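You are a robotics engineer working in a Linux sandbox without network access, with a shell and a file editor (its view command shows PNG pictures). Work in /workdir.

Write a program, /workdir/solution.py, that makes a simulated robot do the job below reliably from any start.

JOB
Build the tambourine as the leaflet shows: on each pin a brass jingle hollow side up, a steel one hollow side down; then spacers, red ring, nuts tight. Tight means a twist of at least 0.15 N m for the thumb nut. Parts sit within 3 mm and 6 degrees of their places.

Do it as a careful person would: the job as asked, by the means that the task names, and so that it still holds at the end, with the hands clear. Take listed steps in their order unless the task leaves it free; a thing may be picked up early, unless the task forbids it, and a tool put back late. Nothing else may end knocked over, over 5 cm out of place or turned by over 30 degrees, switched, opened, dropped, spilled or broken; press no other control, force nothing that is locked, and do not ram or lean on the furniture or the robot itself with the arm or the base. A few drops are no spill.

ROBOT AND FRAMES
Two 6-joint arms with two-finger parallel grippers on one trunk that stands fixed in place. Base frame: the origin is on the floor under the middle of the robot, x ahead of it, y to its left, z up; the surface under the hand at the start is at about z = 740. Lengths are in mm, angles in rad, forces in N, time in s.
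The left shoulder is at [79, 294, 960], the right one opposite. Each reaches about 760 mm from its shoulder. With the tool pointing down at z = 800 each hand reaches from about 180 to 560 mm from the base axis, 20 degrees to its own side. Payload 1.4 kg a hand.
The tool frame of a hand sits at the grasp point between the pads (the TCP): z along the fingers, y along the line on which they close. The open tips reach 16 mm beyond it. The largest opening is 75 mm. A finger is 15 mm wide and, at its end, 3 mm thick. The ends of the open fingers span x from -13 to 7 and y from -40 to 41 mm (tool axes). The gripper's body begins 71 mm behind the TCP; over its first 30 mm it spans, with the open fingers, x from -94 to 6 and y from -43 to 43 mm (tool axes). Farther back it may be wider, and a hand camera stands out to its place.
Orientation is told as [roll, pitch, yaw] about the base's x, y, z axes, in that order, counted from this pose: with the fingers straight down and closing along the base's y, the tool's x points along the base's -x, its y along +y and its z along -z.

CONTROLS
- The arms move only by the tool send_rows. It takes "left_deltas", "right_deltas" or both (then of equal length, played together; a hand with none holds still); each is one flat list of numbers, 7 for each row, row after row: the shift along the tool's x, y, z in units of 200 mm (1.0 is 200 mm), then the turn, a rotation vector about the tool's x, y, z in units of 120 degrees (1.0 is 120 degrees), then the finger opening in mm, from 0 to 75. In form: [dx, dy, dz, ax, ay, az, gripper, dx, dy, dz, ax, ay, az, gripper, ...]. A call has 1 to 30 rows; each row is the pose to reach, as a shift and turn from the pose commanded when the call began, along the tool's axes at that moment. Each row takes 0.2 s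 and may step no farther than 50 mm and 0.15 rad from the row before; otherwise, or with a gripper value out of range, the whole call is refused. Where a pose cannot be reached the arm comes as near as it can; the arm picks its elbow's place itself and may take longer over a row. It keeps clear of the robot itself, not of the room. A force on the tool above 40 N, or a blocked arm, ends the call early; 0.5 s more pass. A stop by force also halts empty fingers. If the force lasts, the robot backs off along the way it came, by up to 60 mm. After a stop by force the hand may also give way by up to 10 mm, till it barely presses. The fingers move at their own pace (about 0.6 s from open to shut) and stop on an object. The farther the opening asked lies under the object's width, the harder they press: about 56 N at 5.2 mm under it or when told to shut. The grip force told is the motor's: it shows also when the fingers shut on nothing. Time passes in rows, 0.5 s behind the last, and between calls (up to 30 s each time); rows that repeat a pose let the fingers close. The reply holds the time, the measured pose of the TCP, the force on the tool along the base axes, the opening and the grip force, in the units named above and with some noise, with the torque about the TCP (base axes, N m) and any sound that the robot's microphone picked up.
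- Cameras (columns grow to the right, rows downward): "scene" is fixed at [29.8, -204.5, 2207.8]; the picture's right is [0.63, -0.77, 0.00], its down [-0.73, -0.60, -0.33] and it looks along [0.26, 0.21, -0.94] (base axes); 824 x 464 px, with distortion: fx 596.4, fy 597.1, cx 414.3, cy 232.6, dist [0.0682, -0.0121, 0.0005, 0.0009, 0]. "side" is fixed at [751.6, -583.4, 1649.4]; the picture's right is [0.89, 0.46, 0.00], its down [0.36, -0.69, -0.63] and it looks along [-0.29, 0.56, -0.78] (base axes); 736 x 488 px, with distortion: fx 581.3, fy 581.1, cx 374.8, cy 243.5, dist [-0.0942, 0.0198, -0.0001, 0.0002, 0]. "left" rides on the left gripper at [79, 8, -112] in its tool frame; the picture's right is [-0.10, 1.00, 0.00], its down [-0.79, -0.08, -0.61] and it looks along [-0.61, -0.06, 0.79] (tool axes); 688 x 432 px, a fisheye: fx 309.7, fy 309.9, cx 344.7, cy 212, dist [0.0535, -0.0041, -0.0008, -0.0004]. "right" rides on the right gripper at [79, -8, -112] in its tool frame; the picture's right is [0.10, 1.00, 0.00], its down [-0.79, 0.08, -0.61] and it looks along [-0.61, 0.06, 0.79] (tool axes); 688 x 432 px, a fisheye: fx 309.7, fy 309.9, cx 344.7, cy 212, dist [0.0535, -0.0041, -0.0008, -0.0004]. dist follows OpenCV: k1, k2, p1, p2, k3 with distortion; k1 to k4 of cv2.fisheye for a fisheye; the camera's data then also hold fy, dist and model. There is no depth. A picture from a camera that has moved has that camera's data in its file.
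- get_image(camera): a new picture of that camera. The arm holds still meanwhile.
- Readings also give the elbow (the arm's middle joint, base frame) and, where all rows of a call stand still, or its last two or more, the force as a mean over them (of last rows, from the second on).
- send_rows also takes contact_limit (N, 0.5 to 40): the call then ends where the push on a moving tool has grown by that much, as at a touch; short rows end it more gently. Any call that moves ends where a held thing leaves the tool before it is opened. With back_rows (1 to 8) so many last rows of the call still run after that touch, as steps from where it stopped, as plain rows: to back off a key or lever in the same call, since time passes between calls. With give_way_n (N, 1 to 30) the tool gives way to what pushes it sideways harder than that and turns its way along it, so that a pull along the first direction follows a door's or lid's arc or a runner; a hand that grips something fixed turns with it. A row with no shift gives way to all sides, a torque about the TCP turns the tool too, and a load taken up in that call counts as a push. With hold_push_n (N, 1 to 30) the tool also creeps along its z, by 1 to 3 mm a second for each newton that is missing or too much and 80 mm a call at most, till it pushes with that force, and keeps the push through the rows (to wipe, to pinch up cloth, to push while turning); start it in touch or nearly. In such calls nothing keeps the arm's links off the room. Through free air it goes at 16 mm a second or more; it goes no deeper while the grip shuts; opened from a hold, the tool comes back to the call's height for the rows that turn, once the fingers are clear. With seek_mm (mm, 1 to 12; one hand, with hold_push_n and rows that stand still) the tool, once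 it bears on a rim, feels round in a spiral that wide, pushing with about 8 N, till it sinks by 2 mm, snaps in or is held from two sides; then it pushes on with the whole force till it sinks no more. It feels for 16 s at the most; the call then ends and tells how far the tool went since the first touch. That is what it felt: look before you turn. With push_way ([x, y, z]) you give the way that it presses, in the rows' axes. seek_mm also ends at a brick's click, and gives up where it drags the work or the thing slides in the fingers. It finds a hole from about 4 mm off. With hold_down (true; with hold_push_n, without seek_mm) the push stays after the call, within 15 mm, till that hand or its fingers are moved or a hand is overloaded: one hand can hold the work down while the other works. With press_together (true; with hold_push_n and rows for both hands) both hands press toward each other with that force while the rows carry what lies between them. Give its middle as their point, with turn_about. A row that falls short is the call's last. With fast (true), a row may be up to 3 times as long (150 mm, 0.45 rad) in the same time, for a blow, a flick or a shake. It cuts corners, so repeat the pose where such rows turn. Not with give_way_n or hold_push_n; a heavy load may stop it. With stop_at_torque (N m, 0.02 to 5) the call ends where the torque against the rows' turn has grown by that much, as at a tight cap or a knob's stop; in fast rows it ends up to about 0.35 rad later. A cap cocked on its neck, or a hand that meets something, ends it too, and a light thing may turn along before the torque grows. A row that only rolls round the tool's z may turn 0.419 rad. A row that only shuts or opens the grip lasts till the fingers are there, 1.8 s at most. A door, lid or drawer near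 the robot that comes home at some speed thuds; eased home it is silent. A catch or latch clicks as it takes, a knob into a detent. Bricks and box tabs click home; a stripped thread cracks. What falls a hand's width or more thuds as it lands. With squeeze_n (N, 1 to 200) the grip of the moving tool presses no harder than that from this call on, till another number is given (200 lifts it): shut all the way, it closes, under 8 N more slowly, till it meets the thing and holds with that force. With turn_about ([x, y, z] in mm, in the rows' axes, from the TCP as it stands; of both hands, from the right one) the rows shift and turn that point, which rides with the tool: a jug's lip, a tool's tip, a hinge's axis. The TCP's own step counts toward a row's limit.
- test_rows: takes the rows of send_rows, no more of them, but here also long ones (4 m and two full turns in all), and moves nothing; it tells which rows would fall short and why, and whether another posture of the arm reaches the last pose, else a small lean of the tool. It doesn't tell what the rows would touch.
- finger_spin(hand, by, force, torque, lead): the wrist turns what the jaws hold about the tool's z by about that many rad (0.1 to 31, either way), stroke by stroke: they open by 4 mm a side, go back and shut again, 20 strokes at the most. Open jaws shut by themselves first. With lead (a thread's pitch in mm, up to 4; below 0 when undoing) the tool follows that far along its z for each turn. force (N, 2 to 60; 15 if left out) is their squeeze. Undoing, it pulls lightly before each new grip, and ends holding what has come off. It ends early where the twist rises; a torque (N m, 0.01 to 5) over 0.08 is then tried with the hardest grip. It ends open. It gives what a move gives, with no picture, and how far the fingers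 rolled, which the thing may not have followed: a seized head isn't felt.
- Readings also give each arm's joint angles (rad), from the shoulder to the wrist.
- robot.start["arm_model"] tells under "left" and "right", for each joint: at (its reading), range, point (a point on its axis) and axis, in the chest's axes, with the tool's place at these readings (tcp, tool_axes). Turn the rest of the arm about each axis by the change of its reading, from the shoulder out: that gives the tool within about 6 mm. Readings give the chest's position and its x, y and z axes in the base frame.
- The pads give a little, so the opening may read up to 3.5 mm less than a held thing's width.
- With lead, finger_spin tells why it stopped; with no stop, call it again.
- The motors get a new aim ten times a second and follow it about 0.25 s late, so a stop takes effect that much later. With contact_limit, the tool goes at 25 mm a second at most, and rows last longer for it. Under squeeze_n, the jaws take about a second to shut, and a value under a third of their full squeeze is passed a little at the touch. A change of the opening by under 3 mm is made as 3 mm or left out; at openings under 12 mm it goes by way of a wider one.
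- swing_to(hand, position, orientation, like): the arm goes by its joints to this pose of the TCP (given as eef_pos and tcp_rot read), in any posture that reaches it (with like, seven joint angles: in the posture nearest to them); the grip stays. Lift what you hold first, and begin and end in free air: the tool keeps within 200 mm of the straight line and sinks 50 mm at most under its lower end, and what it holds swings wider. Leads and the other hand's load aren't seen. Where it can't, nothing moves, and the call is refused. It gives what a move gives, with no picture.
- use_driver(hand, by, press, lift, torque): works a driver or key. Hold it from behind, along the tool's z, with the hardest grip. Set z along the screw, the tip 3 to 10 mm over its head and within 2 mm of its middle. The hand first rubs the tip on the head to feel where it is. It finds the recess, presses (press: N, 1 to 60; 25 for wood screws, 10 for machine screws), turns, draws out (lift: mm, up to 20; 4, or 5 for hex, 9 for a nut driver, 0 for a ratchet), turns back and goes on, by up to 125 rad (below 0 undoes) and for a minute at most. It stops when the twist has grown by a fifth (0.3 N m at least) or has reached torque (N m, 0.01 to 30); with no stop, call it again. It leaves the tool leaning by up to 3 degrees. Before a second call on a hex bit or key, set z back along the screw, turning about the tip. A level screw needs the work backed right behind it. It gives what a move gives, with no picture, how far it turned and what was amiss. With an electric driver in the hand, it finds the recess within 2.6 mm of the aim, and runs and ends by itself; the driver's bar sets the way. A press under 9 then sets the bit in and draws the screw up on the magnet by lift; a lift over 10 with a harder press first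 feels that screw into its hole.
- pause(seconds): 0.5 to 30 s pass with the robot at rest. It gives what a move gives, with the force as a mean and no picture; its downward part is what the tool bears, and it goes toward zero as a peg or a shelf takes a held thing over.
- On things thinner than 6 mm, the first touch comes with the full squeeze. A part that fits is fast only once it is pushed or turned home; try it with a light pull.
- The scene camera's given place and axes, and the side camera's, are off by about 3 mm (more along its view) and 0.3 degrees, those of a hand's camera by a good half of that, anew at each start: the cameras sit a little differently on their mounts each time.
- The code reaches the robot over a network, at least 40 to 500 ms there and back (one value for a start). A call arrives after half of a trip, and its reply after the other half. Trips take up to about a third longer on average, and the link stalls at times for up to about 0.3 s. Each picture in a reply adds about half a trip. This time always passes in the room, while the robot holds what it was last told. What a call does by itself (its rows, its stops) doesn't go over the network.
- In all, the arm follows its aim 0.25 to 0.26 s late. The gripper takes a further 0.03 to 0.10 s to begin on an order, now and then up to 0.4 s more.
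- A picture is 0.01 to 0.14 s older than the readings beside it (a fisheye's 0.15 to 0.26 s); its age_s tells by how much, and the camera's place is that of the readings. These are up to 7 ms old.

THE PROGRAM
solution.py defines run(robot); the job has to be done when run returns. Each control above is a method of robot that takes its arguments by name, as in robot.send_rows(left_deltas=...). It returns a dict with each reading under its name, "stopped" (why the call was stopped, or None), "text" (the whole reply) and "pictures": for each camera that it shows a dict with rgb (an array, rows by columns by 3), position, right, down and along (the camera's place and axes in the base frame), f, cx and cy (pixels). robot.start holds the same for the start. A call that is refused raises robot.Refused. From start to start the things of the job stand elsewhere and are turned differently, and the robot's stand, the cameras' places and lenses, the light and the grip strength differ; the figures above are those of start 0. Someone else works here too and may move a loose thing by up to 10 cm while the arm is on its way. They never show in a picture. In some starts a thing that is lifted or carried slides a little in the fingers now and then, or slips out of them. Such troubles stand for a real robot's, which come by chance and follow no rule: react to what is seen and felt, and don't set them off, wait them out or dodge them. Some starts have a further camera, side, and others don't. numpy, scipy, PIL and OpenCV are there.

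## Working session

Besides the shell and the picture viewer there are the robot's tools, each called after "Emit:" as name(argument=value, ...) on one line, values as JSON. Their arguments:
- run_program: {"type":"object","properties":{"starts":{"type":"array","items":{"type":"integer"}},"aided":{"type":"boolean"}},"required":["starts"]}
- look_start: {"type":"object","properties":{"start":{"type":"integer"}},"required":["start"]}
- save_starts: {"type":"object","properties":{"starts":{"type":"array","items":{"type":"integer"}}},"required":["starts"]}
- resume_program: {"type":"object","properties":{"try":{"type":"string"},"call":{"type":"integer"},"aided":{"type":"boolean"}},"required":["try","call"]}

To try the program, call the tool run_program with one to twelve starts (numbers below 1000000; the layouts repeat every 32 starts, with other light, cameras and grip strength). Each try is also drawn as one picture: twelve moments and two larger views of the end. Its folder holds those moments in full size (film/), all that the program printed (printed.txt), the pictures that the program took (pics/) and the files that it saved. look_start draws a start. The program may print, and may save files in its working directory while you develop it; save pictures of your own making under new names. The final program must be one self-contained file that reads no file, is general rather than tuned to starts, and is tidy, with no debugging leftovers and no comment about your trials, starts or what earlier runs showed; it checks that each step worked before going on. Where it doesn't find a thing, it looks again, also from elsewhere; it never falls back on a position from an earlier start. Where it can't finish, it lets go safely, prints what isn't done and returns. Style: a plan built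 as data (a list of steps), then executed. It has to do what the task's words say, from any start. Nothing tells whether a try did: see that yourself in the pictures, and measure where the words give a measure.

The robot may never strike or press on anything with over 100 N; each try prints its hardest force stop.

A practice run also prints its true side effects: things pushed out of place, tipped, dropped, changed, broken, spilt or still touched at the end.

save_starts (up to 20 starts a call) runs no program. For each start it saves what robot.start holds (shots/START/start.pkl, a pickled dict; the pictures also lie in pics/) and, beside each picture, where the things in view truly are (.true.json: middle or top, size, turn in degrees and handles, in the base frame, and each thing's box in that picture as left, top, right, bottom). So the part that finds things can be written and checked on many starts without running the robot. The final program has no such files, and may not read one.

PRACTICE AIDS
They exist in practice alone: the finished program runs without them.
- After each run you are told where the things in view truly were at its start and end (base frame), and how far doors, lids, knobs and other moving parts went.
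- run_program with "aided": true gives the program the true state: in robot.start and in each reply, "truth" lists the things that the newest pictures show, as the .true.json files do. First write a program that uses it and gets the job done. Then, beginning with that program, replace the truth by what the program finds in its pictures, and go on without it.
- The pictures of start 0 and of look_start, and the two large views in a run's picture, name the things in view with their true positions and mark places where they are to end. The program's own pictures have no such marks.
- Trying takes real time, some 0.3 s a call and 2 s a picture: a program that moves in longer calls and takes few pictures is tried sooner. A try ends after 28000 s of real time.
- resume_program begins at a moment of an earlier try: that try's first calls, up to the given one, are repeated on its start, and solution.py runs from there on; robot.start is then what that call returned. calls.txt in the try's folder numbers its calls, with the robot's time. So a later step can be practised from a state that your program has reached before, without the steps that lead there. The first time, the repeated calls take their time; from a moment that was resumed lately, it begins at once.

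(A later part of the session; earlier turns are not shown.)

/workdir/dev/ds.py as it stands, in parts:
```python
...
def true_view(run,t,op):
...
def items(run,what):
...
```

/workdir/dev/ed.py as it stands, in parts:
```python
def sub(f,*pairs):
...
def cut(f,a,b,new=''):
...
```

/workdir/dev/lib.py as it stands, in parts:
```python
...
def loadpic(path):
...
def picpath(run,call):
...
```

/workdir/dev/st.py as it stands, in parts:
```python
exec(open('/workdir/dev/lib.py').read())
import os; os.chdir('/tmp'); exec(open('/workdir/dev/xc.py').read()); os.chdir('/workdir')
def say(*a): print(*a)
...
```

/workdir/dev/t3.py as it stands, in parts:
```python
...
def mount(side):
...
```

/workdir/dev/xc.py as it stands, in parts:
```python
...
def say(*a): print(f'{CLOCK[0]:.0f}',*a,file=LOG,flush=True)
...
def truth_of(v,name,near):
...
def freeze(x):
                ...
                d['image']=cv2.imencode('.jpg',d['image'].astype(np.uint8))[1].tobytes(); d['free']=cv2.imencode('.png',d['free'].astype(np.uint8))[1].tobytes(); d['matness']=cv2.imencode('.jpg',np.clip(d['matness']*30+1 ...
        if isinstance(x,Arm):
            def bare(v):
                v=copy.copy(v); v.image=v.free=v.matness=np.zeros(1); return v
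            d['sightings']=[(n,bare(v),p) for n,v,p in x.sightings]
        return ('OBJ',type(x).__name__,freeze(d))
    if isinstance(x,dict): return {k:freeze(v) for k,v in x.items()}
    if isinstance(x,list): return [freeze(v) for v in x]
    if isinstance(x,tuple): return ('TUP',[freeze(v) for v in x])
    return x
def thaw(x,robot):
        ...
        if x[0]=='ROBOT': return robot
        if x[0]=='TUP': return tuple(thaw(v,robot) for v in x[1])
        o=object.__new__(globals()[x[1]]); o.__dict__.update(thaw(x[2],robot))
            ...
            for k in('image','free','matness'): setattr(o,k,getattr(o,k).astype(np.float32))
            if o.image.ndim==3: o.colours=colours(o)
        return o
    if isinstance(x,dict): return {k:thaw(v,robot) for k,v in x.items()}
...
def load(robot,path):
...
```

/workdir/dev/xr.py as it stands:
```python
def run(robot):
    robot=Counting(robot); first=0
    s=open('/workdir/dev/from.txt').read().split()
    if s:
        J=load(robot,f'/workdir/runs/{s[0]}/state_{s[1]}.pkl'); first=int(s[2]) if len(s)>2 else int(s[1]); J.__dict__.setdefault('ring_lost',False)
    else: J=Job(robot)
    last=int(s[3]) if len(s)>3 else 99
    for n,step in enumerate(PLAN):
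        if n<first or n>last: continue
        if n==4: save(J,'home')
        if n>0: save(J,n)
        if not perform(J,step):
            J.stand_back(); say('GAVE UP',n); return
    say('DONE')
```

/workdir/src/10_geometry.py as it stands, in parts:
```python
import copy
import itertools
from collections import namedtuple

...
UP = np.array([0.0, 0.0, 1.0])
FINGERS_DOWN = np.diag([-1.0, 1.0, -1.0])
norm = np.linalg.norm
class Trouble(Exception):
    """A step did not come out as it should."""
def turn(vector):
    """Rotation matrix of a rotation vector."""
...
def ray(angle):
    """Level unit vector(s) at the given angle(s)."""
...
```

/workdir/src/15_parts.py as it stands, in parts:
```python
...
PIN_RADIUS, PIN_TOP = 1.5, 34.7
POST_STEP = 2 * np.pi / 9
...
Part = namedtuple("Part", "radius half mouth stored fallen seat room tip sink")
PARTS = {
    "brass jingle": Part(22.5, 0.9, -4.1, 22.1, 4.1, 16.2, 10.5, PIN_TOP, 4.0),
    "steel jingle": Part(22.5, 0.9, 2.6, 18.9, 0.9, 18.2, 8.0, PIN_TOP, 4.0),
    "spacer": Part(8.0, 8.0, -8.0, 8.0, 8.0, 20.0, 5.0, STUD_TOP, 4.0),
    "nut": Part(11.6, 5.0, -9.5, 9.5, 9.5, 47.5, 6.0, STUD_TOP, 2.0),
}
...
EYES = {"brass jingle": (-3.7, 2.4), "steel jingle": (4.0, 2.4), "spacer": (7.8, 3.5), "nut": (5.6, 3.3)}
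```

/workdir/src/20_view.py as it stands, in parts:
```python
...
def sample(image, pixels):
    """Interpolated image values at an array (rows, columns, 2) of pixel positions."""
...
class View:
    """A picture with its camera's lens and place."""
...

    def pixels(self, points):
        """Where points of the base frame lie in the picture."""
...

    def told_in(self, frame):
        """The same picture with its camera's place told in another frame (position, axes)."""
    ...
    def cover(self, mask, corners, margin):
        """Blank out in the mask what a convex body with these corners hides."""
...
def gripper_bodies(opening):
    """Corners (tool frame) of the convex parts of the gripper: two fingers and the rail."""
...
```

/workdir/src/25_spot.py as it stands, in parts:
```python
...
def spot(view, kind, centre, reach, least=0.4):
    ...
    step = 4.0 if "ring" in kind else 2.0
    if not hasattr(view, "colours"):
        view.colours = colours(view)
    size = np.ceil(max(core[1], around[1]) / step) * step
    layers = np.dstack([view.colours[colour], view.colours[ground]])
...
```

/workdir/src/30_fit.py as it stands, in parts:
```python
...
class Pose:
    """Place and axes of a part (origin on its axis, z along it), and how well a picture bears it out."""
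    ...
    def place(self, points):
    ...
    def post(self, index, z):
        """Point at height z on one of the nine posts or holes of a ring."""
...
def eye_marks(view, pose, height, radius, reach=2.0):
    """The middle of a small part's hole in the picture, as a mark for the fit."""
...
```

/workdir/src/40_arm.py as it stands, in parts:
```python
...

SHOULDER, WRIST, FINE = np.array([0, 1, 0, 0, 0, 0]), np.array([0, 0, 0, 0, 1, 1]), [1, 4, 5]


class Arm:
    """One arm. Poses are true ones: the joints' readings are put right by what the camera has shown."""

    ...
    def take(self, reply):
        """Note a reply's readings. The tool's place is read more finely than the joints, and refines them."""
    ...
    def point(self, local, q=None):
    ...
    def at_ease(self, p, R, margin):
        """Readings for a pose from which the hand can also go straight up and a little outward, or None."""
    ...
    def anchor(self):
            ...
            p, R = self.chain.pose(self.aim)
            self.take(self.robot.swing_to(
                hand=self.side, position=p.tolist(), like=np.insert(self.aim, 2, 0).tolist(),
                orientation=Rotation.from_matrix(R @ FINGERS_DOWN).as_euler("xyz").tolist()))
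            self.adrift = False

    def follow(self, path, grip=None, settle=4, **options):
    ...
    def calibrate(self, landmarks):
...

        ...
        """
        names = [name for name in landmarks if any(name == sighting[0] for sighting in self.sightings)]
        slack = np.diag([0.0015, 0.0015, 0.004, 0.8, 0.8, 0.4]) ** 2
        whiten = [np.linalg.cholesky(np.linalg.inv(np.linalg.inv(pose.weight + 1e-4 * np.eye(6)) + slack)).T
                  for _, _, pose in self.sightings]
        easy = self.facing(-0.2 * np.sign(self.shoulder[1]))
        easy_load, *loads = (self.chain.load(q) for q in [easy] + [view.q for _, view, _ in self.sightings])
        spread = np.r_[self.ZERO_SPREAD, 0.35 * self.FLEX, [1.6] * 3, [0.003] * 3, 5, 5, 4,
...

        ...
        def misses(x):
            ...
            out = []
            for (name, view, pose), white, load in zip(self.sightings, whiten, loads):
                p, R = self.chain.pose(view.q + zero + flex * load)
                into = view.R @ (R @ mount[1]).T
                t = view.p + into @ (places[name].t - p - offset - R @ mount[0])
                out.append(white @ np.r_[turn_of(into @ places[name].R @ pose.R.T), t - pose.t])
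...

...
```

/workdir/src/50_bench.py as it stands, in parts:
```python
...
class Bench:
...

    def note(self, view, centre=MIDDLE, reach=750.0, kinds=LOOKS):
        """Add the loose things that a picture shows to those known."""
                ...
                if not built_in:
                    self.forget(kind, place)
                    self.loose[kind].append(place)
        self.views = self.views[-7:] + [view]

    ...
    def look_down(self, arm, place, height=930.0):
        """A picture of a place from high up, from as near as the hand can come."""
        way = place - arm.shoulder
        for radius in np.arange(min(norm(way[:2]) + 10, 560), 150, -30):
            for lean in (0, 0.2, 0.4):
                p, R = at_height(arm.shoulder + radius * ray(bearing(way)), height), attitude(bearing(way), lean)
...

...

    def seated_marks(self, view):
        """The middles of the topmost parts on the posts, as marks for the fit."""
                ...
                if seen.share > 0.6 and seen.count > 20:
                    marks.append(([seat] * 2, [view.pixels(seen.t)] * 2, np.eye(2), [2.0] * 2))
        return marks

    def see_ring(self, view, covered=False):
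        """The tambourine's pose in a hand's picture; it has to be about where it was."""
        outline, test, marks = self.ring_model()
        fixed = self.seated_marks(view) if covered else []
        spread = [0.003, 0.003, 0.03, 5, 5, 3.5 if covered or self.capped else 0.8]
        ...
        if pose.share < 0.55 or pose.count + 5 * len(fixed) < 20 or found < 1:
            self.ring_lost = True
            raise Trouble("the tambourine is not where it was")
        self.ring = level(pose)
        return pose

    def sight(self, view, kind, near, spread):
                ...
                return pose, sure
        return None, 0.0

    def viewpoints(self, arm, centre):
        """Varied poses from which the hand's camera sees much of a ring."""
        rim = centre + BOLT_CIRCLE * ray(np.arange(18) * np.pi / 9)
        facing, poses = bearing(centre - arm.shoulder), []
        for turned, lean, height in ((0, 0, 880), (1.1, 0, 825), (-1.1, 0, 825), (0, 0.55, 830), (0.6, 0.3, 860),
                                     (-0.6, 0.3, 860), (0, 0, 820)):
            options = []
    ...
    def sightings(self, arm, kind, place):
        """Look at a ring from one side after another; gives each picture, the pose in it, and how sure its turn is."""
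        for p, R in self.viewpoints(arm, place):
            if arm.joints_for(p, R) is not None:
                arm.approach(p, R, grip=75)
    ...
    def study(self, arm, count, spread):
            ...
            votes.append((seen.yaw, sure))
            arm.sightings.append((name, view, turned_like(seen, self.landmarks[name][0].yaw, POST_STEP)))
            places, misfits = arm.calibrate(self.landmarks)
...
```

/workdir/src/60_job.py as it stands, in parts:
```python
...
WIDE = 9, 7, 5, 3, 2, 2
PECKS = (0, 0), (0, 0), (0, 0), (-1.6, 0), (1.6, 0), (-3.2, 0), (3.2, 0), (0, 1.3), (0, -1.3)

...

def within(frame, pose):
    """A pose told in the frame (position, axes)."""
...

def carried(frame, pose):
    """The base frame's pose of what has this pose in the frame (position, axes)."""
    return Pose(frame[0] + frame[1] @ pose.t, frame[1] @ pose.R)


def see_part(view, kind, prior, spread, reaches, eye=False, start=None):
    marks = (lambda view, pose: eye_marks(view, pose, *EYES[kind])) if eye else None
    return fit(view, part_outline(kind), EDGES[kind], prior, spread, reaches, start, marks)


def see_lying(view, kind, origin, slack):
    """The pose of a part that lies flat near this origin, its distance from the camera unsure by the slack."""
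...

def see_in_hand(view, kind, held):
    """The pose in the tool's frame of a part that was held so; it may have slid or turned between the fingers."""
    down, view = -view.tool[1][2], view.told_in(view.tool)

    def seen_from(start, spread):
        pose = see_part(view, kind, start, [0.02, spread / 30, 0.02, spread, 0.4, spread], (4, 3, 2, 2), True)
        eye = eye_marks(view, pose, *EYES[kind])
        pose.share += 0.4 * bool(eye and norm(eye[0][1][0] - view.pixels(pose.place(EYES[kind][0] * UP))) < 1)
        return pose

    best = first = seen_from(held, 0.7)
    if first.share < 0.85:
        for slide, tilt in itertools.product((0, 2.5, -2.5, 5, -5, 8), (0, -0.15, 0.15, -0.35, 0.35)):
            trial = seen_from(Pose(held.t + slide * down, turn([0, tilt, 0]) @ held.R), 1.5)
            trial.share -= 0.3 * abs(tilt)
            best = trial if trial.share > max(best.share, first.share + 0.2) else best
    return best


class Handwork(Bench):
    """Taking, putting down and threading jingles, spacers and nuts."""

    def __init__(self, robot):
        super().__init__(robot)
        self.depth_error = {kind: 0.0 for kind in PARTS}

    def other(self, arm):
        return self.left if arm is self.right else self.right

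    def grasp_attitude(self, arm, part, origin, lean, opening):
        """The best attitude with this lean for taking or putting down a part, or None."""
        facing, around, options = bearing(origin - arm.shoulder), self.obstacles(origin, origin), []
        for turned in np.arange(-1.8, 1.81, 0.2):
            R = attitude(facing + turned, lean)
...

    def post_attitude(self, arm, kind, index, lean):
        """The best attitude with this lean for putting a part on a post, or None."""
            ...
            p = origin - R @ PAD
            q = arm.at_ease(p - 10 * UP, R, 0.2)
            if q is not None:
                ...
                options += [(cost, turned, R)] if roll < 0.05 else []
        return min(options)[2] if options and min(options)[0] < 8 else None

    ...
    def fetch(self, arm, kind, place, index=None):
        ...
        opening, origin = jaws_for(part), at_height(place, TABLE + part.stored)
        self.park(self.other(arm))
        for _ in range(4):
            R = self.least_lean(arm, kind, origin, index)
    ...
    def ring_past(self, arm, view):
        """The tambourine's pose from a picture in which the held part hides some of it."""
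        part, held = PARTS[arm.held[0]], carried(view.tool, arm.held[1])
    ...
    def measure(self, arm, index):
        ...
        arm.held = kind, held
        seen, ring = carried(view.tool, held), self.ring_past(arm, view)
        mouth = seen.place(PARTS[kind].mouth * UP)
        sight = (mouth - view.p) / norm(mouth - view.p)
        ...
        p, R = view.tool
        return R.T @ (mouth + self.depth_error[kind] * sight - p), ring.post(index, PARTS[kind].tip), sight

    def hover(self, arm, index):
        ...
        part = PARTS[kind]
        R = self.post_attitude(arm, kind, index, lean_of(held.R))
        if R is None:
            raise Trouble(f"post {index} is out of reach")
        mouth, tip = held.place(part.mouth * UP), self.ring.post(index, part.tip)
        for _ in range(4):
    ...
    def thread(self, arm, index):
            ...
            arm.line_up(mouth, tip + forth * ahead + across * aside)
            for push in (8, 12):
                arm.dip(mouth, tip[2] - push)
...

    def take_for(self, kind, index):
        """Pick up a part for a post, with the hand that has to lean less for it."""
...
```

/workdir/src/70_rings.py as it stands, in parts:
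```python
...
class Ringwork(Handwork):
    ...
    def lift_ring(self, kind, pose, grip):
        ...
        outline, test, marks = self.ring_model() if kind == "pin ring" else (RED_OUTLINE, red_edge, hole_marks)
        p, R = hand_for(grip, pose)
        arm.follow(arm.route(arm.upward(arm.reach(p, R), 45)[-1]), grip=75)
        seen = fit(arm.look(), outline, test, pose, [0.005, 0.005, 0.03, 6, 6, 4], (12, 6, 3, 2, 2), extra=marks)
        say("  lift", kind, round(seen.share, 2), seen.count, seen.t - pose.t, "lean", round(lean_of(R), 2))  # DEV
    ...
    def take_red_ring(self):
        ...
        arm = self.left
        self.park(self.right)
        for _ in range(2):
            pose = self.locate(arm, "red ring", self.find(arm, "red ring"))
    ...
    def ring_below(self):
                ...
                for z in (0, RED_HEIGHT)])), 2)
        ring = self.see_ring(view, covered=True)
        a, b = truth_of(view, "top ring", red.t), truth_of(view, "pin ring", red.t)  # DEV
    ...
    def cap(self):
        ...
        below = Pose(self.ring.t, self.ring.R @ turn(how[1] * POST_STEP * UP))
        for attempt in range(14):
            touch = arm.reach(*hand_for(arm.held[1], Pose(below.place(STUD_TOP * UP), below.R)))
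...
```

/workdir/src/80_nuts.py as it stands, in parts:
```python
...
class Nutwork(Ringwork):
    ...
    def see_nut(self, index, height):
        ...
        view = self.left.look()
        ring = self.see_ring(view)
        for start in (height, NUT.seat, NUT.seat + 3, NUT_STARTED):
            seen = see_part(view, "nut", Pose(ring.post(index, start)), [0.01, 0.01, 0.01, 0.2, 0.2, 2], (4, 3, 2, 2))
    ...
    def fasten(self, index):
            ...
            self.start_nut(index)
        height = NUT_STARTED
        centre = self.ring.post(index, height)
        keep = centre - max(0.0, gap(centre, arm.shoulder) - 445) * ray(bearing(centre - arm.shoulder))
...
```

View /tmp/a.png

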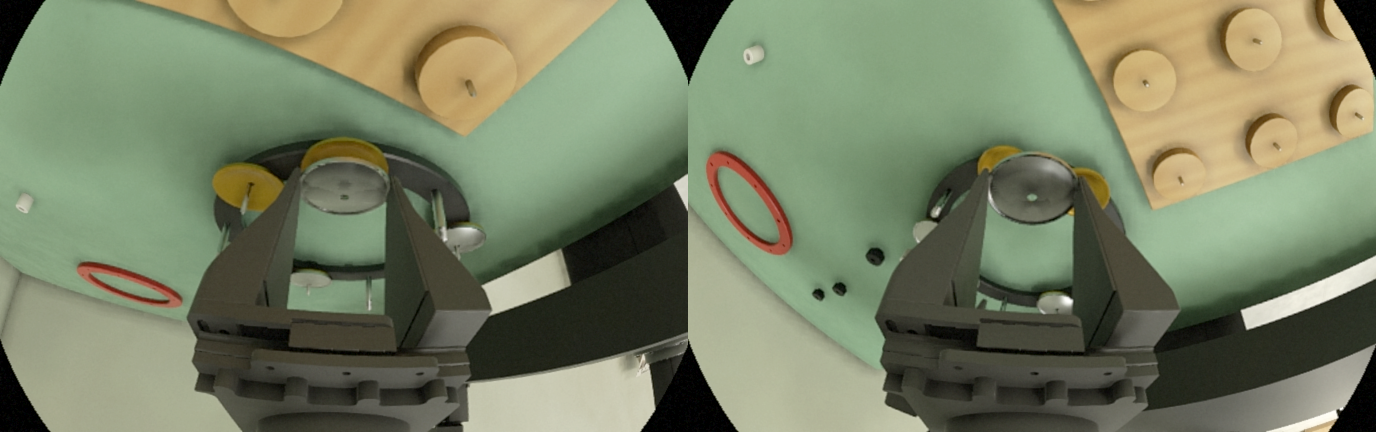

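```bash
cd /workdir; for r in 030_start101 030_start102; do ls -l --time-style=full-iso runs/$r | awk '{print $7,$9}' | cut -c1-8,19- | tr '\n' ' '; echo; grep -c get_image runs/$r/calls.txt; wc -l < runs/$r/calls.txt; done; ls -l --time-style=full-iso runs/030_start101/pics | awk '{print $7,$9}' | cut -c1-11,19- | grep png | sed -n '20,40p' | tr '\n' ' '; ps aux --sort=-rss | head -5 | cut -c1-200
```

```text
  00:00:00 calls.txt 02:13:09 film 00:00:00 film.png 02:12:48 log.txt 02:12:46 pics 02:12:48 printed.txt 02:12:17 records.pkl 02:03:18 solution.py 02:03:53 state_1.pkl 02:09:00 state_10.pkl 02:10:30 state_11.pkl 02:04:36 state_2.pkl 02:05:17 state_3.pkl 02:05:54 state_4.pkl 02:06:21 state_5.pkl 02:06:48 state_6.pkl 02:07:16 state_7.pkl 02:07:48 state_8.pkl 02:08:24 state_9.pkl 02:05:54 state_home.pkl 
101
297
  00:00:00 calls.txt 02:16:27 film 00:00:00 film.png 02:15:58 log.txt 02:15:56 pics 02:15:58 printed.txt 02:15:52 records.pkl 02:03:17 solution.py 02:03:51 state_1.pkl 02:08:46 state_10.pkl 02:09:39 state_11.pkl 02:10:14 state_12.pkl 02:13:02 state_13.pkl 02:13:32 state_14.pkl 02:04:17 state_2.pkl 02:04:58 state_3.pkl 02:05:35 state_4.pkl 02:06:07 state_5.pkl 02:06:44 state_6.pkl 02:07:13 state_7.pkl 02:07:40 state_8.pkl 02:08:10 state_9.pkl 02:05:35 state_home.pkl 
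132
386
00:00:00.00 070_left.png 00:00:00.00 072_left.png 00:00:00.00 078_right.png 00:00:00.00 080_right.png 00:00:00.00 084_right.png 00:00:00.00 087_right.png 00:00:00.00 089_right.png 00:00:00.00 092_right.png 00:00:00.00 094_right.png 00:00:00.00 097_right.png 00:00:00.00 099_right.png 00:00:00.00 104_right.png 00:00:00.00 107_right.png 00:00:00.00 112_right.png 00:00:00.00 115_right.png 00:00:00.00 117_right.png 00:00:00.00 122_right.png 00:00:00.00 125_right.png 00:00:00.00 130_right.png 00:00:00.00 133_right.png 00:00:00.00 135_right.png USER       PID %CPU %MEM    VSZ   RSS TTY      STAT START   TIME COMMAND
root         1  0.3  0.3  65920 13688 ?        S<Ll Dec24   1:08 /process_api --firecracker-init --addr 0.0.0.0:2024 --max-ws-buffer-size 32768 --block-local-connections --log-vsock-port 5002 --contro
agent      444  0.0  0.1   6048  5060 ?        Ss   Dec24   0:00 bash /dev/fd/3
agent     6702  0.0  0.1   7112  4216 ?        R    02:20   0:00 ps aux --sort=-rss
```

```bash
cd /workdir; awk '$1>=656 && $1<=769' runs/030_start102/log.txt | grep "nudge\|approach\|ADRIFT" | cut -c1-420 | head -40; awk '$1>=455 && $1<=640' runs/030_start102/log.txt | grep "STEP\|contact\|seated\|fetch\|TRUTH" | cut -c1-110 | head -70
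```

```text
665   approach right [-0.3 -4.3  5.2 -4.3  2.1  0.7] [ 0.2 -0.4  0.7]
669   approach right [ 0.7 -2.5  5.3 -4.1  3.  -0.3] [-0.2 -0.4 -0.2]
671       nudge [ -0.  -15.3] [ -0.5   1.   -1.6   3.    0.1 -21.2]
673       nudge [-3. -0.] [-0.4  0.4 -0.9  0.8 -4.8  0.1]
680       nudge [ 0.  19.4] [ 0.3 -0.6 -0.1  2.2  0.2 22. ]
682       nudge [ -0.  -18.2] [  0.9  -0.1  -0.1   3.9  -0.3 -19. ]
684       nudge [  0.  -26.8] [  1.3   0.1  -0.2  -0.7   1.6 -30.1]
704   approach left [-2.7 -2.5  1.1 -0.8 -1.  -0.2] [0.4 0.5 0.5]
710   approach left [-0.6  2.2 -1.4  0.8  0.2 -0. ] [ 0.2  0.1 -0.3]
720   approach left [ 0.2 -0.2  2.7 -2.2  4.3 -0.5] [ 0.2  0.8 -0.4]
727   approach left [-1.4  4.6 -2.   2.6 -4.  -2.8] [-0.3  0.2 -1.1]
737   approach right [-21.6 -34.3 -28.1  12.5 -49.7   5.1] [ 9.7  6.  23.6]
741   approach right [-11.3 -27.1 -23.8 -18.9 -41.3  14.4] [10.8 11.7 20.1]
745   approach right [ -5.5 -27.3 -11.5 -30.7 -36.   12.8] [ 8.6 12.2 17.2]
750   approach right [ -6.  -21.4 -13.1 -24.6 -32.4   7.4] [ 8.1 10.5 14.7]
752       nudge [ 55.9 321.4] [ -6.5   0.6  -0.5  30.3  48.9 315.9]
754       nudge [ -40.4 -248.6] [  -6.2    0.7   -3.4  -34.7  -17.2 -236.1]
756       nudge [  2.9 316.1] [ -4.8   0.1   3.5  26.4  11.9 313.1]
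758       nudge [ -57.  -267.7] [  -5.5    0.    -3.4  -31.9  -12.2 -255. ]
768 ADRIFT right None "ht hand out of reach, approached as far as the arm can: row 11 (row 11: the arm would meet the other arm; short by 22.0 mm and 0.017 rad)\nright joints allow a turn about the tool's z of: [0.0, -0.175]\nchest position: [-0.1, -0.1, 960.0]\nchest axes: [[1.0, 0.0, 0.0], [0.0, 1.0, 0.0], [0.0, 0.0, 1.0]]"
768   approach right [-69.5 -45.2 -71.    5.5  50.3  54. ] [ 45.6 -14.   40.8]
769 ADRIFT left None "ng: 43.2\nright_grip_force: 37.4\nright_joint angles: [0.75, 0.784, 0.0, 1.279, 1.005, 1.503, -1.745]\nright_elbow: [211.0, -159.1, 1146.8]\nleft joints allow a turn about the tool's z of: [2.094, -2.094]\nchest position: [-0.1, -0.1, 960.0]\nchest axes: [[1.0, 0.0, 0.0], [0.0, 1.0, 0.0], [0.0, 0.0, 1.0]]"
461     TRUTH steel jingle [-1.8 -1.3 -0.3] 64
466    contact [-1.1  0.4 -7.5] 0.9 [0.1 0.1 0.1]
472   seated steel jingle 2 0.67 80 [-0.4 -1.1  1.9] [-1.  -0.4] ([331.0, 188.0, 760.0], 0, [757.0, 763.0])
472 STEP put a steel jingle on pin 4 0 call 219
477   fetch right steel jingle [505. -73.] lean 0.0 0.97 116 [-1.  -0.1  2.1] [ 0.7 -7.2  0. ]
496     TRUTH steel jingle [-3.1 -0.2  0.6] 37
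501    contact [ 1.4 -0.4  1.6] 0.67 [ 0.2 -0.6  0.2]
503     TRUTH steel jingle [-3.3 -0.9  2.2] 36
507    contact [ 0.6 -0.3  1.4] 0.68 [ 0.  -0.3  0.1]
509     TRUTH steel jingle [-3.9 -0.3  1.8] 36
511    contact [ 2.  -1.1  1.5] 0.63 [-0.  -0.2  0.1]
513     TRUTH steel jingle [-5.9 -0.7  5.1] 36
518    contact [ 1.6 -1.6  3.4] 0.6 [ 0.1 -0.1 -0. ]
520     TRUTH steel jingle [-6.8 -0.4  5.1] 35
530    contact [ 3.3 -1.1  4.7] 0.72 [-0.1 -0.  -0.2]
531     TRUTH steel jingle [-4.8 -0.6  4.1] 38
537    contact [-3.5  0.2 -6.5] 0.37 [0.6 0.3 0.1]
539     TRUTH steel jingle [-4.2 -0.9  5. ] 36
543    contact [ 4.6 -0.9  5.1] 0.84 [ 0.   0.8 -0.2]
545     TRUTH steel jingle [-4.6 -1.4  4.2] 38
549    contact [ 1.1 -0.   4.1] 0.76 [ 0.2  0.2 -0. ]
551     TRUTH steel jingle [-4.6 -1.4  4.4] 37
554    contact [ 1.7 -1.9  4.2] 0.72 [-0.  0. -0.]
556     TRUTH steel jingle [-4.4 -1.1  6. ] 37
556 STEP put a steel jingle on pin 4 1 call 279
578     TRUTH steel jingle [-3.5 -0.6  3.9] 39
582    contact [ 0.6 -1.3  3.1] 0.74 [ 0.1 -0.5  0.2]
584     TRUTH steel jingle [-2.9 -1.1  4.1] 36
588    contact [ 0.1 -0.1  2.8] 0.69 [ 0.2 -0.1  0.1]
590     TRUTH steel jingle [-4.5 -0.9  5.6] 37
591    contact [ 2.8 -1.4  2.2] 0.71 [ 0.2 -0.1  0.1]
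593     TRUTH steel jingle [-5.2 -0.3  5.9] 36
597    contact [-0.5 -0.4 -6.6] 0.41 [-0.1 -0.2  0.1]
602   seated steel jingle 4 0.52 62 [0.9 0.4 3.6] [-0.   1.4] ([248.0, 111.0, 760.0], 0, [757.0, 763.0])
602 STEP put a steel jingle on pin 5 0 call 308
609   fetch right steel jingle [ 568. -234.] lean 0.3 0.98 118 [1.4 0.8 1.3] [-2.  -7.4 -0.8]
628     TRUTH steel jingle [-3.3 -0.6  2.8] 54
632    contact [ 0.1  0.1 -4.6] 0.53 [-0.   0.  -0.1]
638   seated steel jingle 5 0.42 50 [ 0.8 -0.6  2. ] [0.6 0.2] ([261.0, 53.0, 760.0], 0, [757.0, 763.0])
638 STEP put a steel jingle on pin 7 0 call 326
```

```bash
cd /workdir; cat > dev/h1.py <<'E'
import re,glob,numpy as np,collections
np.set_printoptions(precision=1,suppress=True,linewidth=200)
def vec(l,k=0): return np.array([float(x) for x in re.findall(r'\[([^\]]*)\]',l)[k].split()])
OFF={'brass':-1.5,'steel':1.8,'spacer':0}
import sys
C=collections.defaultdict(list)
for f in sorted(glob.glob('runs/*/log.txt')):
    if f<'runs/'+sys.argv[1]: continue
    first=collections.defaultdict(list); new=False; T=None
    for l in open(f):
        w=l.split()
        if len(w)<2: continue
        if w[1]=='closed': new=True
        if w[1]=='TRUTH' and w[2] in OFF:
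            try: e=vec(l)+[0,0,OFF[w[2]]]; a=np.radians(float(w[-1]))
            except Exception: continue
            T=(w[2],e,a)
            if new: first[w[2]].append([-e[0]*np.sin(a)+e[2]*np.cos(a), e[0]*np.cos(a)+e[2]*np.sin(a), e[1], np.degrees(a)]); new=False
        if w[1]=='contact' and T:
            c=vec(l); C[T[0]].append(c-T[1])
    for k,v in first.items():
        v=np.array(v); print(f[5:-8],k,'nearer',v[:,0],'perp',v[:,1].mean().round(1),'aside',v[:,2].mean().round(1))
for k,v in C.items():
    v=np.array(v); s=v[v[:,2]>-4.5]; print(k,len(v),'stopped z',np.sort(s[:,2]),'\n  r',np.hypot(s[:,0],s[:,1])[np.argsort(s[:,2])],'\n  sunk r',np.sort(np.hypot(*v[v[:,2]<=-4.5][:,:2].T)))
E
python dev/h1.py 018
```

```text
018_start28 brass nearer [-1.  -0.2 -2.4  0.2  0.8  0.1] perp -1.5 aside -0.3
018_start28 steel nearer [1.8] perp -1.5 aside 1.0
019_start28 brass nearer [-1.7 -2.  -2.2  0.6 -1.6 -0.5] perp -0.3 aside -0.1
019_start28 steel nearer [0.7 0.2 0.9] perp -0.6 aside 1.3
019_start4 brass nearer [-1.4 -0.3 -1.   0.   4.5  0.3] perp -1.1 aside -0.3
019_start4 steel nearer [-2.6 -0.9 -1.8 -0.3 -0.5] perp 0.1 aside 0.0
020_start28 brass nearer [-1.6 -1.3 -2.5  1.5  0.7  0.8] perp -0.9 aside -0.4
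020_start28 steel nearer [ 1.7  1.1 -0.5  1.3  1.2  0.3] perp -0.8 aside -0.4
020_start28 spacer nearer [-12.1  -9.6] perp -3.2 aside 2.6
020_start4 brass nearer [-2.2 -0.6 -3.2 -0.3  1.6 -0.1] perp -0.7 aside 0.2
020_start4 steel nearer [1.4 2.8 0.9 3.6 3.5 1.3] perp -0.9 aside -0.5
020_start4 spacer nearer [-2.2 -5. ] perp -0.3 aside -0.1
022_start28 spacer nearer [ 0.4 -0.8] perp -0.3 aside 0.0
030_start101 brass nearer [ 1.1 -0.5  2.3  1.6  0.6 -0.7] perp 0.0 aside -0.9
030_start101 steel nearer [1.5 5.9] perp 0.0 aside -0.5
030_start102 brass nearer [ 2.1  2.   1.2  0.7 -0.   1.4] perp 0.6 aside -0.2
030_start102 steel nearer [4.2 2.3 3.8 5.4 1.7] perp 0.6 aside -0.5
brass 54 stopped z [-4.3 -4.3 -4.1 -4.1 -4.1 -3.2 -3.1 -2.6 -1.9 -1.3  0.6  0.6  0.6  0.8  0.8  0.9  1.2  1.8  2.1] 
  r [2.2 1.3 0.7 2.1 1.3 0.9 1.8 1.4 0.5 1.2 5.7 3.2 5.1 4.8 2.4 2.7 2.7 1.  2.5] 
  sunk r [0.1 0.3 0.4 0.4 0.5 0.5 0.5 0.6 0.7 0.7 0.7 0.7 0.7 0.9 1.1 1.1 1.2 1.2 1.3 1.3 1.3 1.4 1.5 1.6 1.6 1.6 1.6 1.7 1.8 1.8 1.9 2.  2.  2.  2.3]
steel 67 stopped z [-4.3 -3.7 -3.5 -3.1 -2.8 -2.6 -2.6 -2.2 -2.1 -2.  -1.9 -1.9 -1.9 -1.7 -1.6 -1.6 -1.5 -1.5 -1.3 -1.2 -1.2 -1.1 -1.1 -1.1 -0.8 -0.8 -0.6 -0.5 -0.4 -0.4 -0.1  0.3  0.4  0.6  1.2  1.3  1.4  2.8] 
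  r [ 1.7  0.9  7.6  3.2  5.3  4.2  3.9 10.1  6.   6.3  5.9  2.7  5.6  8.8  7.9  6.3  3.7  0.5  8.4  6.9  2.9  8.1  4.1  4.3  3.9  4.5  4.2  6.9  5.7  4.1  5.2  3.7  2.6  4.2  1.9  3.   3.4  6.6] 
  sunk r [0.3 0.5 0.6 0.6 0.8 0.8 0.8 0.9 0.9 1.1 1.2 1.3 1.4 1.5 1.5 1.5 1.7 1.7 1.7 1.8 1.8 2.1 2.7 2.7 2.8 3.5 4.7 6.5 7.3]
spacer 20 stopped z [-4.   0.   0.   0.2  0.2  0.7  0.8  0.8  3.1  3.4  3.9  4.3  4.6  5.4  6.8 11. ] 
  r [ 3.9  6.4  5.   6.2  8.8  6.6  7.3  9.4 10.7  9.9  7.6  7.   9.1  8.9  8.8  1.7] 
  sunk r [0.7 1.7 2.  2.9]
```

```bash
cd /workdir
cat > /tmp/e.py <<'E'
exec(open('/workdir/dev/ed.py').read())
f='src/60_job.py'
cut(f,'def within(frame','def see_part','''def carried(frame, pose):
    """The base frame's pose of what has this pose in the frame (position, axes)."""
    return Pose(frame[0] + frame[1] @ pose.t, frame[1] @ pose.R, pose.share, pose.count)


def within(frame, pose):
    """A pose told in the frame (position, axes)."""
    return carried((-frame[1].T @ frame[0], frame[1].T), pose)


''')
cut(f,'def see_in_hand','class Handwork','''def see_in_hand(view, kind, held):
    """The pose in the tool's frame of a part that was held so; it may have slid or turned between the fingers.

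    One picture tells little of the part's distance, so it is free to shift one way only: across the line
    of sight, or down where it has slid.
    """
    down, view = -view.tool[1][2], view.told_in(view.tool)

    def seen_from(start, way, spread):
        frame = np.zeros(3), turn([0, -np.arctan2(way[2], way[0]), 0])
        pose = carried(frame, see_part(view.told_in(frame), kind, within(frame, start),
                                       [0.02, spread / 30, 0.02, spread, 0.4, 0.05], (4, 3, 2, 2), True))
        eye = eye_marks(view, pose, *EYES[kind])
        pose.share += 0.4 * bool(eye and norm(eye[0][1][0] - view.pixels(pose.place(EYES[kind][0] * UP))) < 1)
        return pose

    best = first = seen_from(held, np.cross([0, 1, 0], held.t - view.p), 0.7)
    if first.share < 0.85:
        for slide, tilt in itertools.product((0, 2.5, -2.5, 5, -5, 8), (0, -0.15, 0.15, -0.35, 0.35)):
            trial = seen_from(Pose(held.t + slide * down, turn([0, tilt, 0]) @ held.R), down, 1.5)
            trial.share -= 0.3 * abs(tilt)
            best = trial if trial.share > max(best.share, first.share + 0.2) else best
    return best


def coverage(view, colour, pose, inner, outer):
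    """How much of a level annulus round the pose shows this colour, as far as the picture shows it."""
    pixels = view.pixels(pose.place(np.linspace(inner, outer, 8)[:, None, None] * ray(np.arange(48) * np.pi / 24)))
    free = sample(view.free, pixels)
    return (sample(view.colours[colour], pixels) * free).sum() / free.sum() if free.mean() > 0.4 else np.nan


''')
sub(f,('PECKS = (0, 0), (0, 0), (0, 0), (-1.6, 0), (1.6, 0), (-3.2, 0), (3.2, 0), (0, 1.3), (0, -1.3)',
 'PECKS = (0, 0), (0, 0), (0, 0), (-2, 0), (2, 0), (0, 1.8), (0, -1.8), (-4, 0), (4, 0)'),
('''        self.depth_error = {kind: 0.0 for kind in PARTS}

    def other(self, arm):
        return self.left if arm is self.right else self.right
''','''        # How much farther from the camera than they looked the held parts have been; steel glares, and looks large.
        self.depth_errors = {kind: [2.0 if kind == "steel jingle" else 0.0] for kind in PARTS}
        self.depth_error = 0.0
'''),
('    def post_attitude(self, arm, kind, index, lean):','    def post_attitude(self, arm, kind, index, lean, worst=8.0):'),
('q = arm.at_ease(p - 10 * UP, R, 0.2)','q = arm.at_ease(p - 10 * UP, R, 1.6 / worst)'),
('return min(options)[2] if options and min(options)[0] < 8 else None','return min(options)[2] if options and min(options)[0] < worst else None'),
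('        self.park(self.other(arm))\n','        self.make_room_for(arm)\n'),
('''        self.forget(kind, place)
        arm.rise(16, 6)''','''        self.depth_error = np.mean(self.depth_errors[kind])
        self.forget(kind, place)
        arm.rise(16, 6)'''),
('self.depth_error[kind] * sight','self.depth_error * sight'),
('''        R = self.post_attitude(arm, kind, index, lean_of(held.R))
        if R is None:
            raise Trouble(f"post {index} is out of reach")
''','''        attitudes = (self.post_attitude(arm, kind, index, max(lean_of(held.R) + more, 0), worst)
                     for worst in (8, 14) for more in (0, -0.04, 0.04, -0.08, 0.08))
        R = next((R for R in attitudes if R is not None), None)
        if R is None:
            raise Trouble(f"post {index} is out of reach")
        self.make_room_for(arm)
'''),
)
cut(f,'            for push in (8, 12):','    def take_for','''            for push in (9, 13):
                arm.dip(mouth, tip[2] - push)
                e = arm.point(mouth) - tip  # DEV
                say("   dip", push, np.array([e @ ahead, e @ aside, e[2]]), arm.force)  # DEV
                if not 1.5 < tip[2] - arm.point(mouth)[2] < part.sink + 1:
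                    break
            view = arm.look()
            expected = carried(view.tool, arm.held[1])
            seen = see_part(view, kind, expected, [0.02, 0.02, 0.01, 0.7, 0.7, 0.7], (3, 2, 2))
            ring = self.ring_past(arm, view)
            offset = arm.point(mouth) - (ring.post(index, part.tip) if ring else tip)
            say("   contact", np.array([offset @ ahead, offset @ aside, offset[2]]), round(seen.share, 2), seen.count, seen.t - expected.t, "depth %.1f" % self.depth_error)  # DEV
            if offset[2] < -part.sink and abs(offset @ aside) < 2.8 and abs(offset @ ahead) < 4.5:
                if sunk or (seen.share > 0.25 and norm(seen.t - expected.t) < 1.8):
                    self.depth_errors[kind].append(self.depth_error)
                    return
                sunk = True
            elif -3 < offset[2] < 7:
                self.depth_error += 0.9 * offset[2]
            arm.dip(mouth, tip[2] + 14, relax=True)
            before = arm.held[1].t
            mouth, tip, sight = self.measure(arm, index)
            sunk &= norm(arm.held[1].t - before) < 1.5
            if arm.pose()[1][2] @ arm.held[1].R[:, 2] < np.cos(0.14):
                mouth, tip, sight = self.hover(arm, index)
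        raise Trouble(f"the {kind} does not go onto post {index}")

    def is_seated(self, arm, kind, index):
        """Whether a picture from the hand shows the part in its place on the post."""
        arm.rise(10, settle=3)
        view = arm.look()
        seat = Pose((self.see_ring(view) or self.ring).post(index, PARTS[kind].seat))
        seen = see_part(view, kind, seat, [0.05, 0.05, 0.01, 3, 3, 1.5], WIDE)
        t = truth_of(view, kind, seat.t)  # DEV
        say("  seated", kind, index, round(seen.share, 2), seen.count, seen.t - seat.t, "brass %.2f" % coverage(view, "brass", seat, 8, 19), t and (t["centre"], t["tilt"], t["foot_top_z"]))  # DEV
        if kind == "steel jingle":
            return coverage(view, "brass", seat, 8, 19) < 0.06
        return seen.share > 0.4 and norm(seen.t - seat.t) < 6

''')
sub(f,('''        seen, ring = carried(view.tool, held), self.ring_past(arm, view)
''','''        seen, ring = carried(view.tool, held), self.ring_past(arm, view) or self.lose_ring()
'''),
("The tambourine's pose from a picture in which the held part hides some of it.","The tambourine's pose from a picture in which the held part hides some of it, or None."))
f='src/50_bench.py'
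sub(f,('''    def note(self, view''','''    def make_room_for(self, arm):
        self.park(self.left if arm is self.right else self.right)

    def note(self, view'''),
('''        way = place - arm.shoulder
''','''        way = place - arm.shoulder
        self.make_room_for(arm)
'''),
('''        for p, R in self.viewpoints(arm, place):
''','''        self.make_room_for(arm)
        for p, R in self.viewpoints(arm, place):
'''),
('    def seated_marks(self, view):','    def seated_marks(self, view, weight):'),
('np.eye(2), [2.0] * 2))','np.eye(2), [weight] * 2))'),
('''in a hand's picture; it has to be about where it was."""''','''in a hand's picture, or None unless it shows about where it was."""'''),
('fixed = self.seated_marks(view) if covered else []','fixed = [] if self.capped else self.seated_marks(view, 2.0 if covered else 0.6)'),
('''            self.ring_lost = True
            raise Trouble("the tambourine is not where it was")
        self.ring = level(pose)
        return pose
''','''            return None
        self.ring = level(pose)
        return pose

    def lose_ring(self):
        self.ring_lost = True
        raise Trouble("the tambourine is not where it was")
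'''),
('arm.sightings.append((name, view, turned_like(seen, self.landmarks[name][0].yaw, POST_STEP)))',
 'seen = turned_like(seen, self.landmarks[name][0].yaw, POST_STEP)\n            arm.sightings.append(Sighting(name, view.q, view.p, view.R, seen))'),
('self.views = self.views[-7:] + [view]','self.views = self.views[-5:] + [view]'),
)
f='src/40_arm.py'
sub(f,('''            self.take(self.robot.swing_to(
                hand=self.side, position=p.tolist(), like=np.insert(self.aim, 2, 0).tolist(),
                orientation=Rotation.from_matrix(R @ FINGERS_DOWN).as_euler("xyz").tolist()))
            self.adrift = False
''','''            with contextlib.suppress(self.robot.Refused):
                self.take(self.robot.swing_to(
                    hand=self.side, position=p.tolist(), like=np.insert(self.aim, 2, 0).tolist(),
                    orientation=Rotation.from_matrix(R @ FINGERS_DOWN).as_euler("xyz").tolist()))
                self.adrift = False
'''),
('''[1, 4, 5]

''','''[1, 4, 5]
# A landmark's name, the joints' readings, the camera's place and axes as they were reckoned, and the pose seen.
Sighting = namedtuple("Sighting", "name q p R pose")

'''),
('any(name == sighting[0] for sighting in self.sightings)','any(name == sighting.name for sighting in self.sightings)'),
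('for _, _, pose in self.sightings]','for *_, pose in self.sightings]'),
('[view.q for _, view, _ in self.sightings]','[sighting.q for sighting in self.sightings]'),
('''            for (name, view, pose), white, load in zip(self.sightings, whiten, loads):
                p, R = self.chain.pose(view.q + zero + flex * load)
                into = view.R @ (R @ mount[1]).T
                t = view.p + into''','''            for (name, q, eye, axes, pose), white, load in zip(self.sightings, whiten, loads):
                p, R = self.chain.pose(q + zero + flex * load)
                into = axes @ (R @ mount[1]).T
                t = eye + into'''))
sub('src/10_geometry.py',('import copy\n','import contextlib\nimport copy\n'))
sub('src/25_spot.py',('''    if not hasattr(view, "colours"):
        view.colours = colours(view)
''',''))
sub('src/20_view.py',('''    def pixels(self, points):''','''    @functools.cached_property
    def colours(self):
        return colours(self)

    def pixels(self, points):'''))
sub('src/10_geometry.py',('import itertools\n','import functools\nimport itertools\n'))
sub('src/70_rings.py',('        self.park(self.other(arm))\n',''),('        self.park(self.right)\n',''),
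('ring = self.see_ring(view, covered=True)','ring = self.see_ring(view, covered=True) or self.lose_ring()'),
('''        p, R = hand_for(grip, pose)
        arm.follow(arm.route''','''        p, R = hand_for(grip, pose)
        self.make_room_for(arm)
        arm.follow(arm.route'''),
('''        for attempt in range(14):''','''        self.make_room_for(arm)
        for attempt in range(14):'''))
sub('src/80_nuts.py',('ring = self.see_ring(view)\n','ring = self.see_ring(view) or self.lose_ring()\n'),
('''        height = NUT_STARTED
''','''        self.make_room_for(arm)
        height = NUT_STARTED
'''))
sub('src/15_parts.py',('Part(22.5, 0.9, -4.1, 22.1, 4.1, 16.2, 10.5, PIN_TOP, 4.0)','Part(22.5, 0.9, -4.4, 22.1, 4.1, 16.2, 10.5, PIN_TOP, 4.5)'),
('Part(22.5, 0.9, 2.6, 18.9, 0.9, 18.2, 8.0, PIN_TOP, 4.0)','Part(22.5, 0.9, 3.1, 18.9, 0.9, 18.2, 8.0, PIN_TOP, 4.5)'))
sub('dev/xc.py',('''        if isinstance(x,Arm):
            def bare(v):
                v=copy.copy(v); v.image=v.free=v.matness=np.zeros(1); return v
            d['sightings']=[(n,bare(v),p) for n,v,p in x.sightings]
''',''),('''            if o.image.ndim==3: o.colours=colours(o)
''',''),
("    if isinstance(x,tuple): return ('TUP'","    if isinstance(x,Sighting): return ('SIG',[freeze(v) for v in x])\n    if isinstance(x,tuple): return ('TUP'"),
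("        if x[0]=='TUP'","        if x[0]=='SIG': return Sighting(*(thaw(v,robot) for v in x[1]))\n        if x[0]=='TUP'"))
E
python /tmp/e.py; ./build.sh dev/xc.py dev/xr.py; cat dev/st.py dev/lib.py; grep -n "other(" src/*.py
```

```text
exec(open('/workdir/dev/lib.py').read())
import os; os.chdir('/tmp'); exec(open('/workdir/dev/xc.py').read()); os.chdir('/workdir')
def say(*a): print(*a)
np.set_printoptions(precision=1,suppress=True,linewidth=200)
import glob,pickle,sys,json
_g=globals()
for f in sorted(glob.glob('/workdir/src/*.py')): exec(compile(open(f).read(),f,'exec'),_g)
np.set_printoptions(precision=2,suppress=True,linewidth=200)
def loadpic(path):
    d=json.load(open(path.replace('.png','.json'))); d['rgb']=cv2.imread(path)[...,::-1].copy(); return d
def nominal_mount(side):
    y=1 if side=='left' else -1
    al=np.array([-0.6095,-0.0592*y,0.7906]); ri=np.array([-0.0975*y,0.9952,0]); al/=norm(al); ri-=al*(ri@al); ri/=norm(ri)
    return np.array([79.3,8.*y,-112]),np.array([ri,np.cross(al,ri),al]).T
def gam(im): return (255*(np.clip(im,0,255)/255.)**0.7).astype(np.uint8)
def overlay(v,outline,test,f,sc=2,box=None,reach=2):
    pts,al,ou,w=outline((v.p-f.t)@f.R); px,n,found,seen=find_edges(v,f.place(pts),al@f.R.T,ou@f.R.T,reach,test); u=v.pixels(f.place(pts))
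    im=cv2.resize(gam(v.image[...,::-1]),None,fx=sc,fy=sc,interpolation=cv2.INTER_CUBIC); im=np.ascontiguousarray(im)
    for a,b,nn,g,s,ww in zip(u,px,n,found,seen,w):
        if not (g or s): continue
        q=tuple(np.round((a+.5)*sc-.5).astype(int).tolist()); m=(b-a)@nn
        cv2.circle(im,q,1,((0,255,255) if ww>.5 else (255,255,0)) if g else (0,0,255),-1)
        if g: cv2.line(im,q,tuple(np.round((a+.5)*sc-.5+nn*m*15).astype(int).tolist()),(255,0,255),1)
    return im
def rough_ring(v,near,reach):
    m,fr,P=plan_view(v,np.clip(1-np.abs(v.matness)/0.6,0,1)*2-.4,near,748,120+reach,2.)
    g=radii(120,2.); K=((g>76)&(g<98))*1.; K-=((g>55)&(g<120)&(K==0))*.3
    S=cv2.filter2D(m*fr,-1,K)[60:-60,60:-60]; return P[60:-60,60:-60][np.unravel_index(S.argmax(),S.shape)]
def dot(im,v,P,sc,col=(0,0,255),r=2):
    for u in np.atleast_2d(v.pixels(np.array(P))): cv2.circle(im,tuple(np.round((u+.5)*sc-.5).astype(int).tolist()),r,col,-1)
def handview(path,op):
    side='left' if 'left' in path else 'right'; v=View(loadpic(path)); mp,mR=nominal_mount(side); R=v.R@mR.T; p=v.p-R@mp; v.tool=p,R
    for b in gripper_bodies(op): v.cover(v.free,b@R.T+p,5)
    return v

def picpath(run,call):
    calls=[int(l.split()[0]) for l in open(f'/workdir/runs/{run}/calls.txt') if 'get_image' in l]
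    pics=sorted((f for f in glob.glob(f'/workdir/runs/{run}/pics/*.png') if int(f.split('/')[-1].split('_')[0])>0),key=lambda f:int(f.split('/')[-1].split('_')[0]))
    return pics[len(pics)-len(calls)+calls.index(call)]
```

```bash
cd /workdir; cat > dev/h2.py <<'E'
exec(open('/workdir/dev/ds.py').read())
import time
for run in ('030_start101','030_start102'):
    R=pickle.load(open(f'runs/{run}/records.pkl','rb')); C={int(l.split()[0]):float(l.split()[1]) for l in open(f'runs/{run}/calls.txt')}
    cl=[(float(l.split()[0]),l) for l in open(f'runs/{run}/log.txt') if ' closed' in l and '[' in l]
    last=None
    for r in R:
        if r['kind']!='steel jingle': continue
        t=C[r['call']]; v=View(loadpic(picpath(run,r['call']))); v.p,v.R,v.tool=r['p'],r['R'],r['tool']
        for b in gripper_bodies(r['opening']): v.cover(v.free,b@v.tool[1].T+v.tool[0],5)
        c=[x for x in cl if x[0]<t][-1]
        if c is not last:
            last=c; h=Pose(np.array([float(x) for x in re.findall(r'\[([^\]]*)\]',c[1])[0].split()])*[1,0,1],v.tool[1].T); print('--',h.t); n=0
        t0=time.time(); h=see_in_hand(v,r['kind'],h); n+=1
        if n<6: print(round(t),round(h.share,2),h.count,h.t,(v.tool[1]@h.R)[:2,2]*57.3,round(time.time()-t0,2))
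    for t,w,kind,l in items(run,['seated']):
        if 'steel' in l:
            r=[r for r in R if C[r['call']]<t][-1]; v=true_view(run,t,56); ring=Pose(r['ring']['t'],r['ring']['R']); seat=Pose(ring.post(r['index'],18.2))
            print('cover',[round(coverage(v,c,seat,8,19),2) for c in('brass','pale')],[round(coverage(v,'brass',Pose(seat.t+k*UP),8,19),2) for k in (-13,-6,6)])
E
python dev/h2.py
```

```text
-- [ 0.1 -0.  11. ]
430 0.7 49 [ 0.1 -0.1 11. ] [-1.5  0.2] 0.51
440 0.96 69 [ 0.4  0.6 11.8] [-0.3 -2.4] 0.47
451 1.34 67 [-0.   0.7 10.9] [-2.6 -0.5] 0.45
457 1.3 64 [-0.1  0.7 10.8] [-2.8 -0.3] 0.02
467 1.36 68 [-0.1  0.6 10.8] [-2.7  0.3] 0.03
-- [-2.9  0.   9.5]
516 0.8 29 [-2.9  0.4  9.5] [-1.6  0.3] 0.51
523 0.63 45 [-2.5  0.7  9.8] [0. 1.] 0.5
529 0.76 28 [-2.5  0.7  8.6] [ 3.9 -2.4] 0.51
535 0.81 28 [-2.5  0.7  8.6] [ 4.1 -2.8] 0.47
541 0.86 32 [-2.6  0.7  8.5] [ 4. -3.] 0.02
cover [np.float32(0.0), np.float32(1.0)] [np.float32(0.01), np.float32(0.0), np.float32(0.0)]
-- [-0.5 -0.  12.1]
409 1.36 65 [-0.8 -0.1 11.9] [ 0.2 -0.4] 0.02
415 1.36 65 [-0.8 -0.1 11.9] [ 1.8 -0.8] 0.02
420 1.31 63 [-0.8 -0.  11.9] [ 1.9 -0.1] 0.02
424 1.34 64 [-0.9 -0.  11.9] [1.8 0.2] 0.02
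-- [-2.  -0.  11.4]
461 1.31 62 [-2.2 -0.3 11.3] [-2.  -0.6] 0.02
-- [-1.2  0.  10.3]
496 1.2 55 [-1.7 -0.2 10. ] [-1.2 -2.4] 0.02
503 1.21 56 [-1.4 -0.4 10.1] [-0.9 -2.3] 0.02
509 0.8 55 [-1.3 -0.5 10.2] [ 0.1 -3.3] 0.46
513 0.79 55 [-1.3 -0.5 10.3] [ 0.3 -3.1] 0.56
520 0.68 47 [-1.2 -0.5 10.3] [ 1.  -2.7] 0.52
-- [ 1.1  0.  12.4]
628 1.11 48 [-0.2 -0.1 11.6] [-1.8 -0.1] 0.02
-- [-0.8 -0.  11.6]
665 0.96 65 [-1.  -0.2 11.5] [-2.9 -0.2] 0.02
669 0.97 65 [-0.9 -0.1 11.5] [-3.5 -0.3] 0.02
678 0.93 62 [-0.9  0.1 11.5] [-2.5  0.2] 0.02
737 1.3 60 [-0.9 -0.3 11.5] [-2.9 -5.7] 0.02
741 1.3 60 [-0.9 -0.2 11.5] [-4. -6.] 0.02
cover [np.float32(0.0), np.float32(1.0)] [np.float32(0.01), np.float32(0.0), np.float32(0.0)]
cover [np.float32(0.0), np.float32(1.0)] [np.float32(0.0), np.float32(0.0), np.float32(0.0)]
cover [np.float32(0.0), np.float32(1.0)] [np.float32(0.0), np.float32(0.0), np.float32(0.0)]
cover [np.float32(0.0), np.float32(1.0)] [np.float32(0.0), np.float32(0.0), np.float32(0.0)]
```

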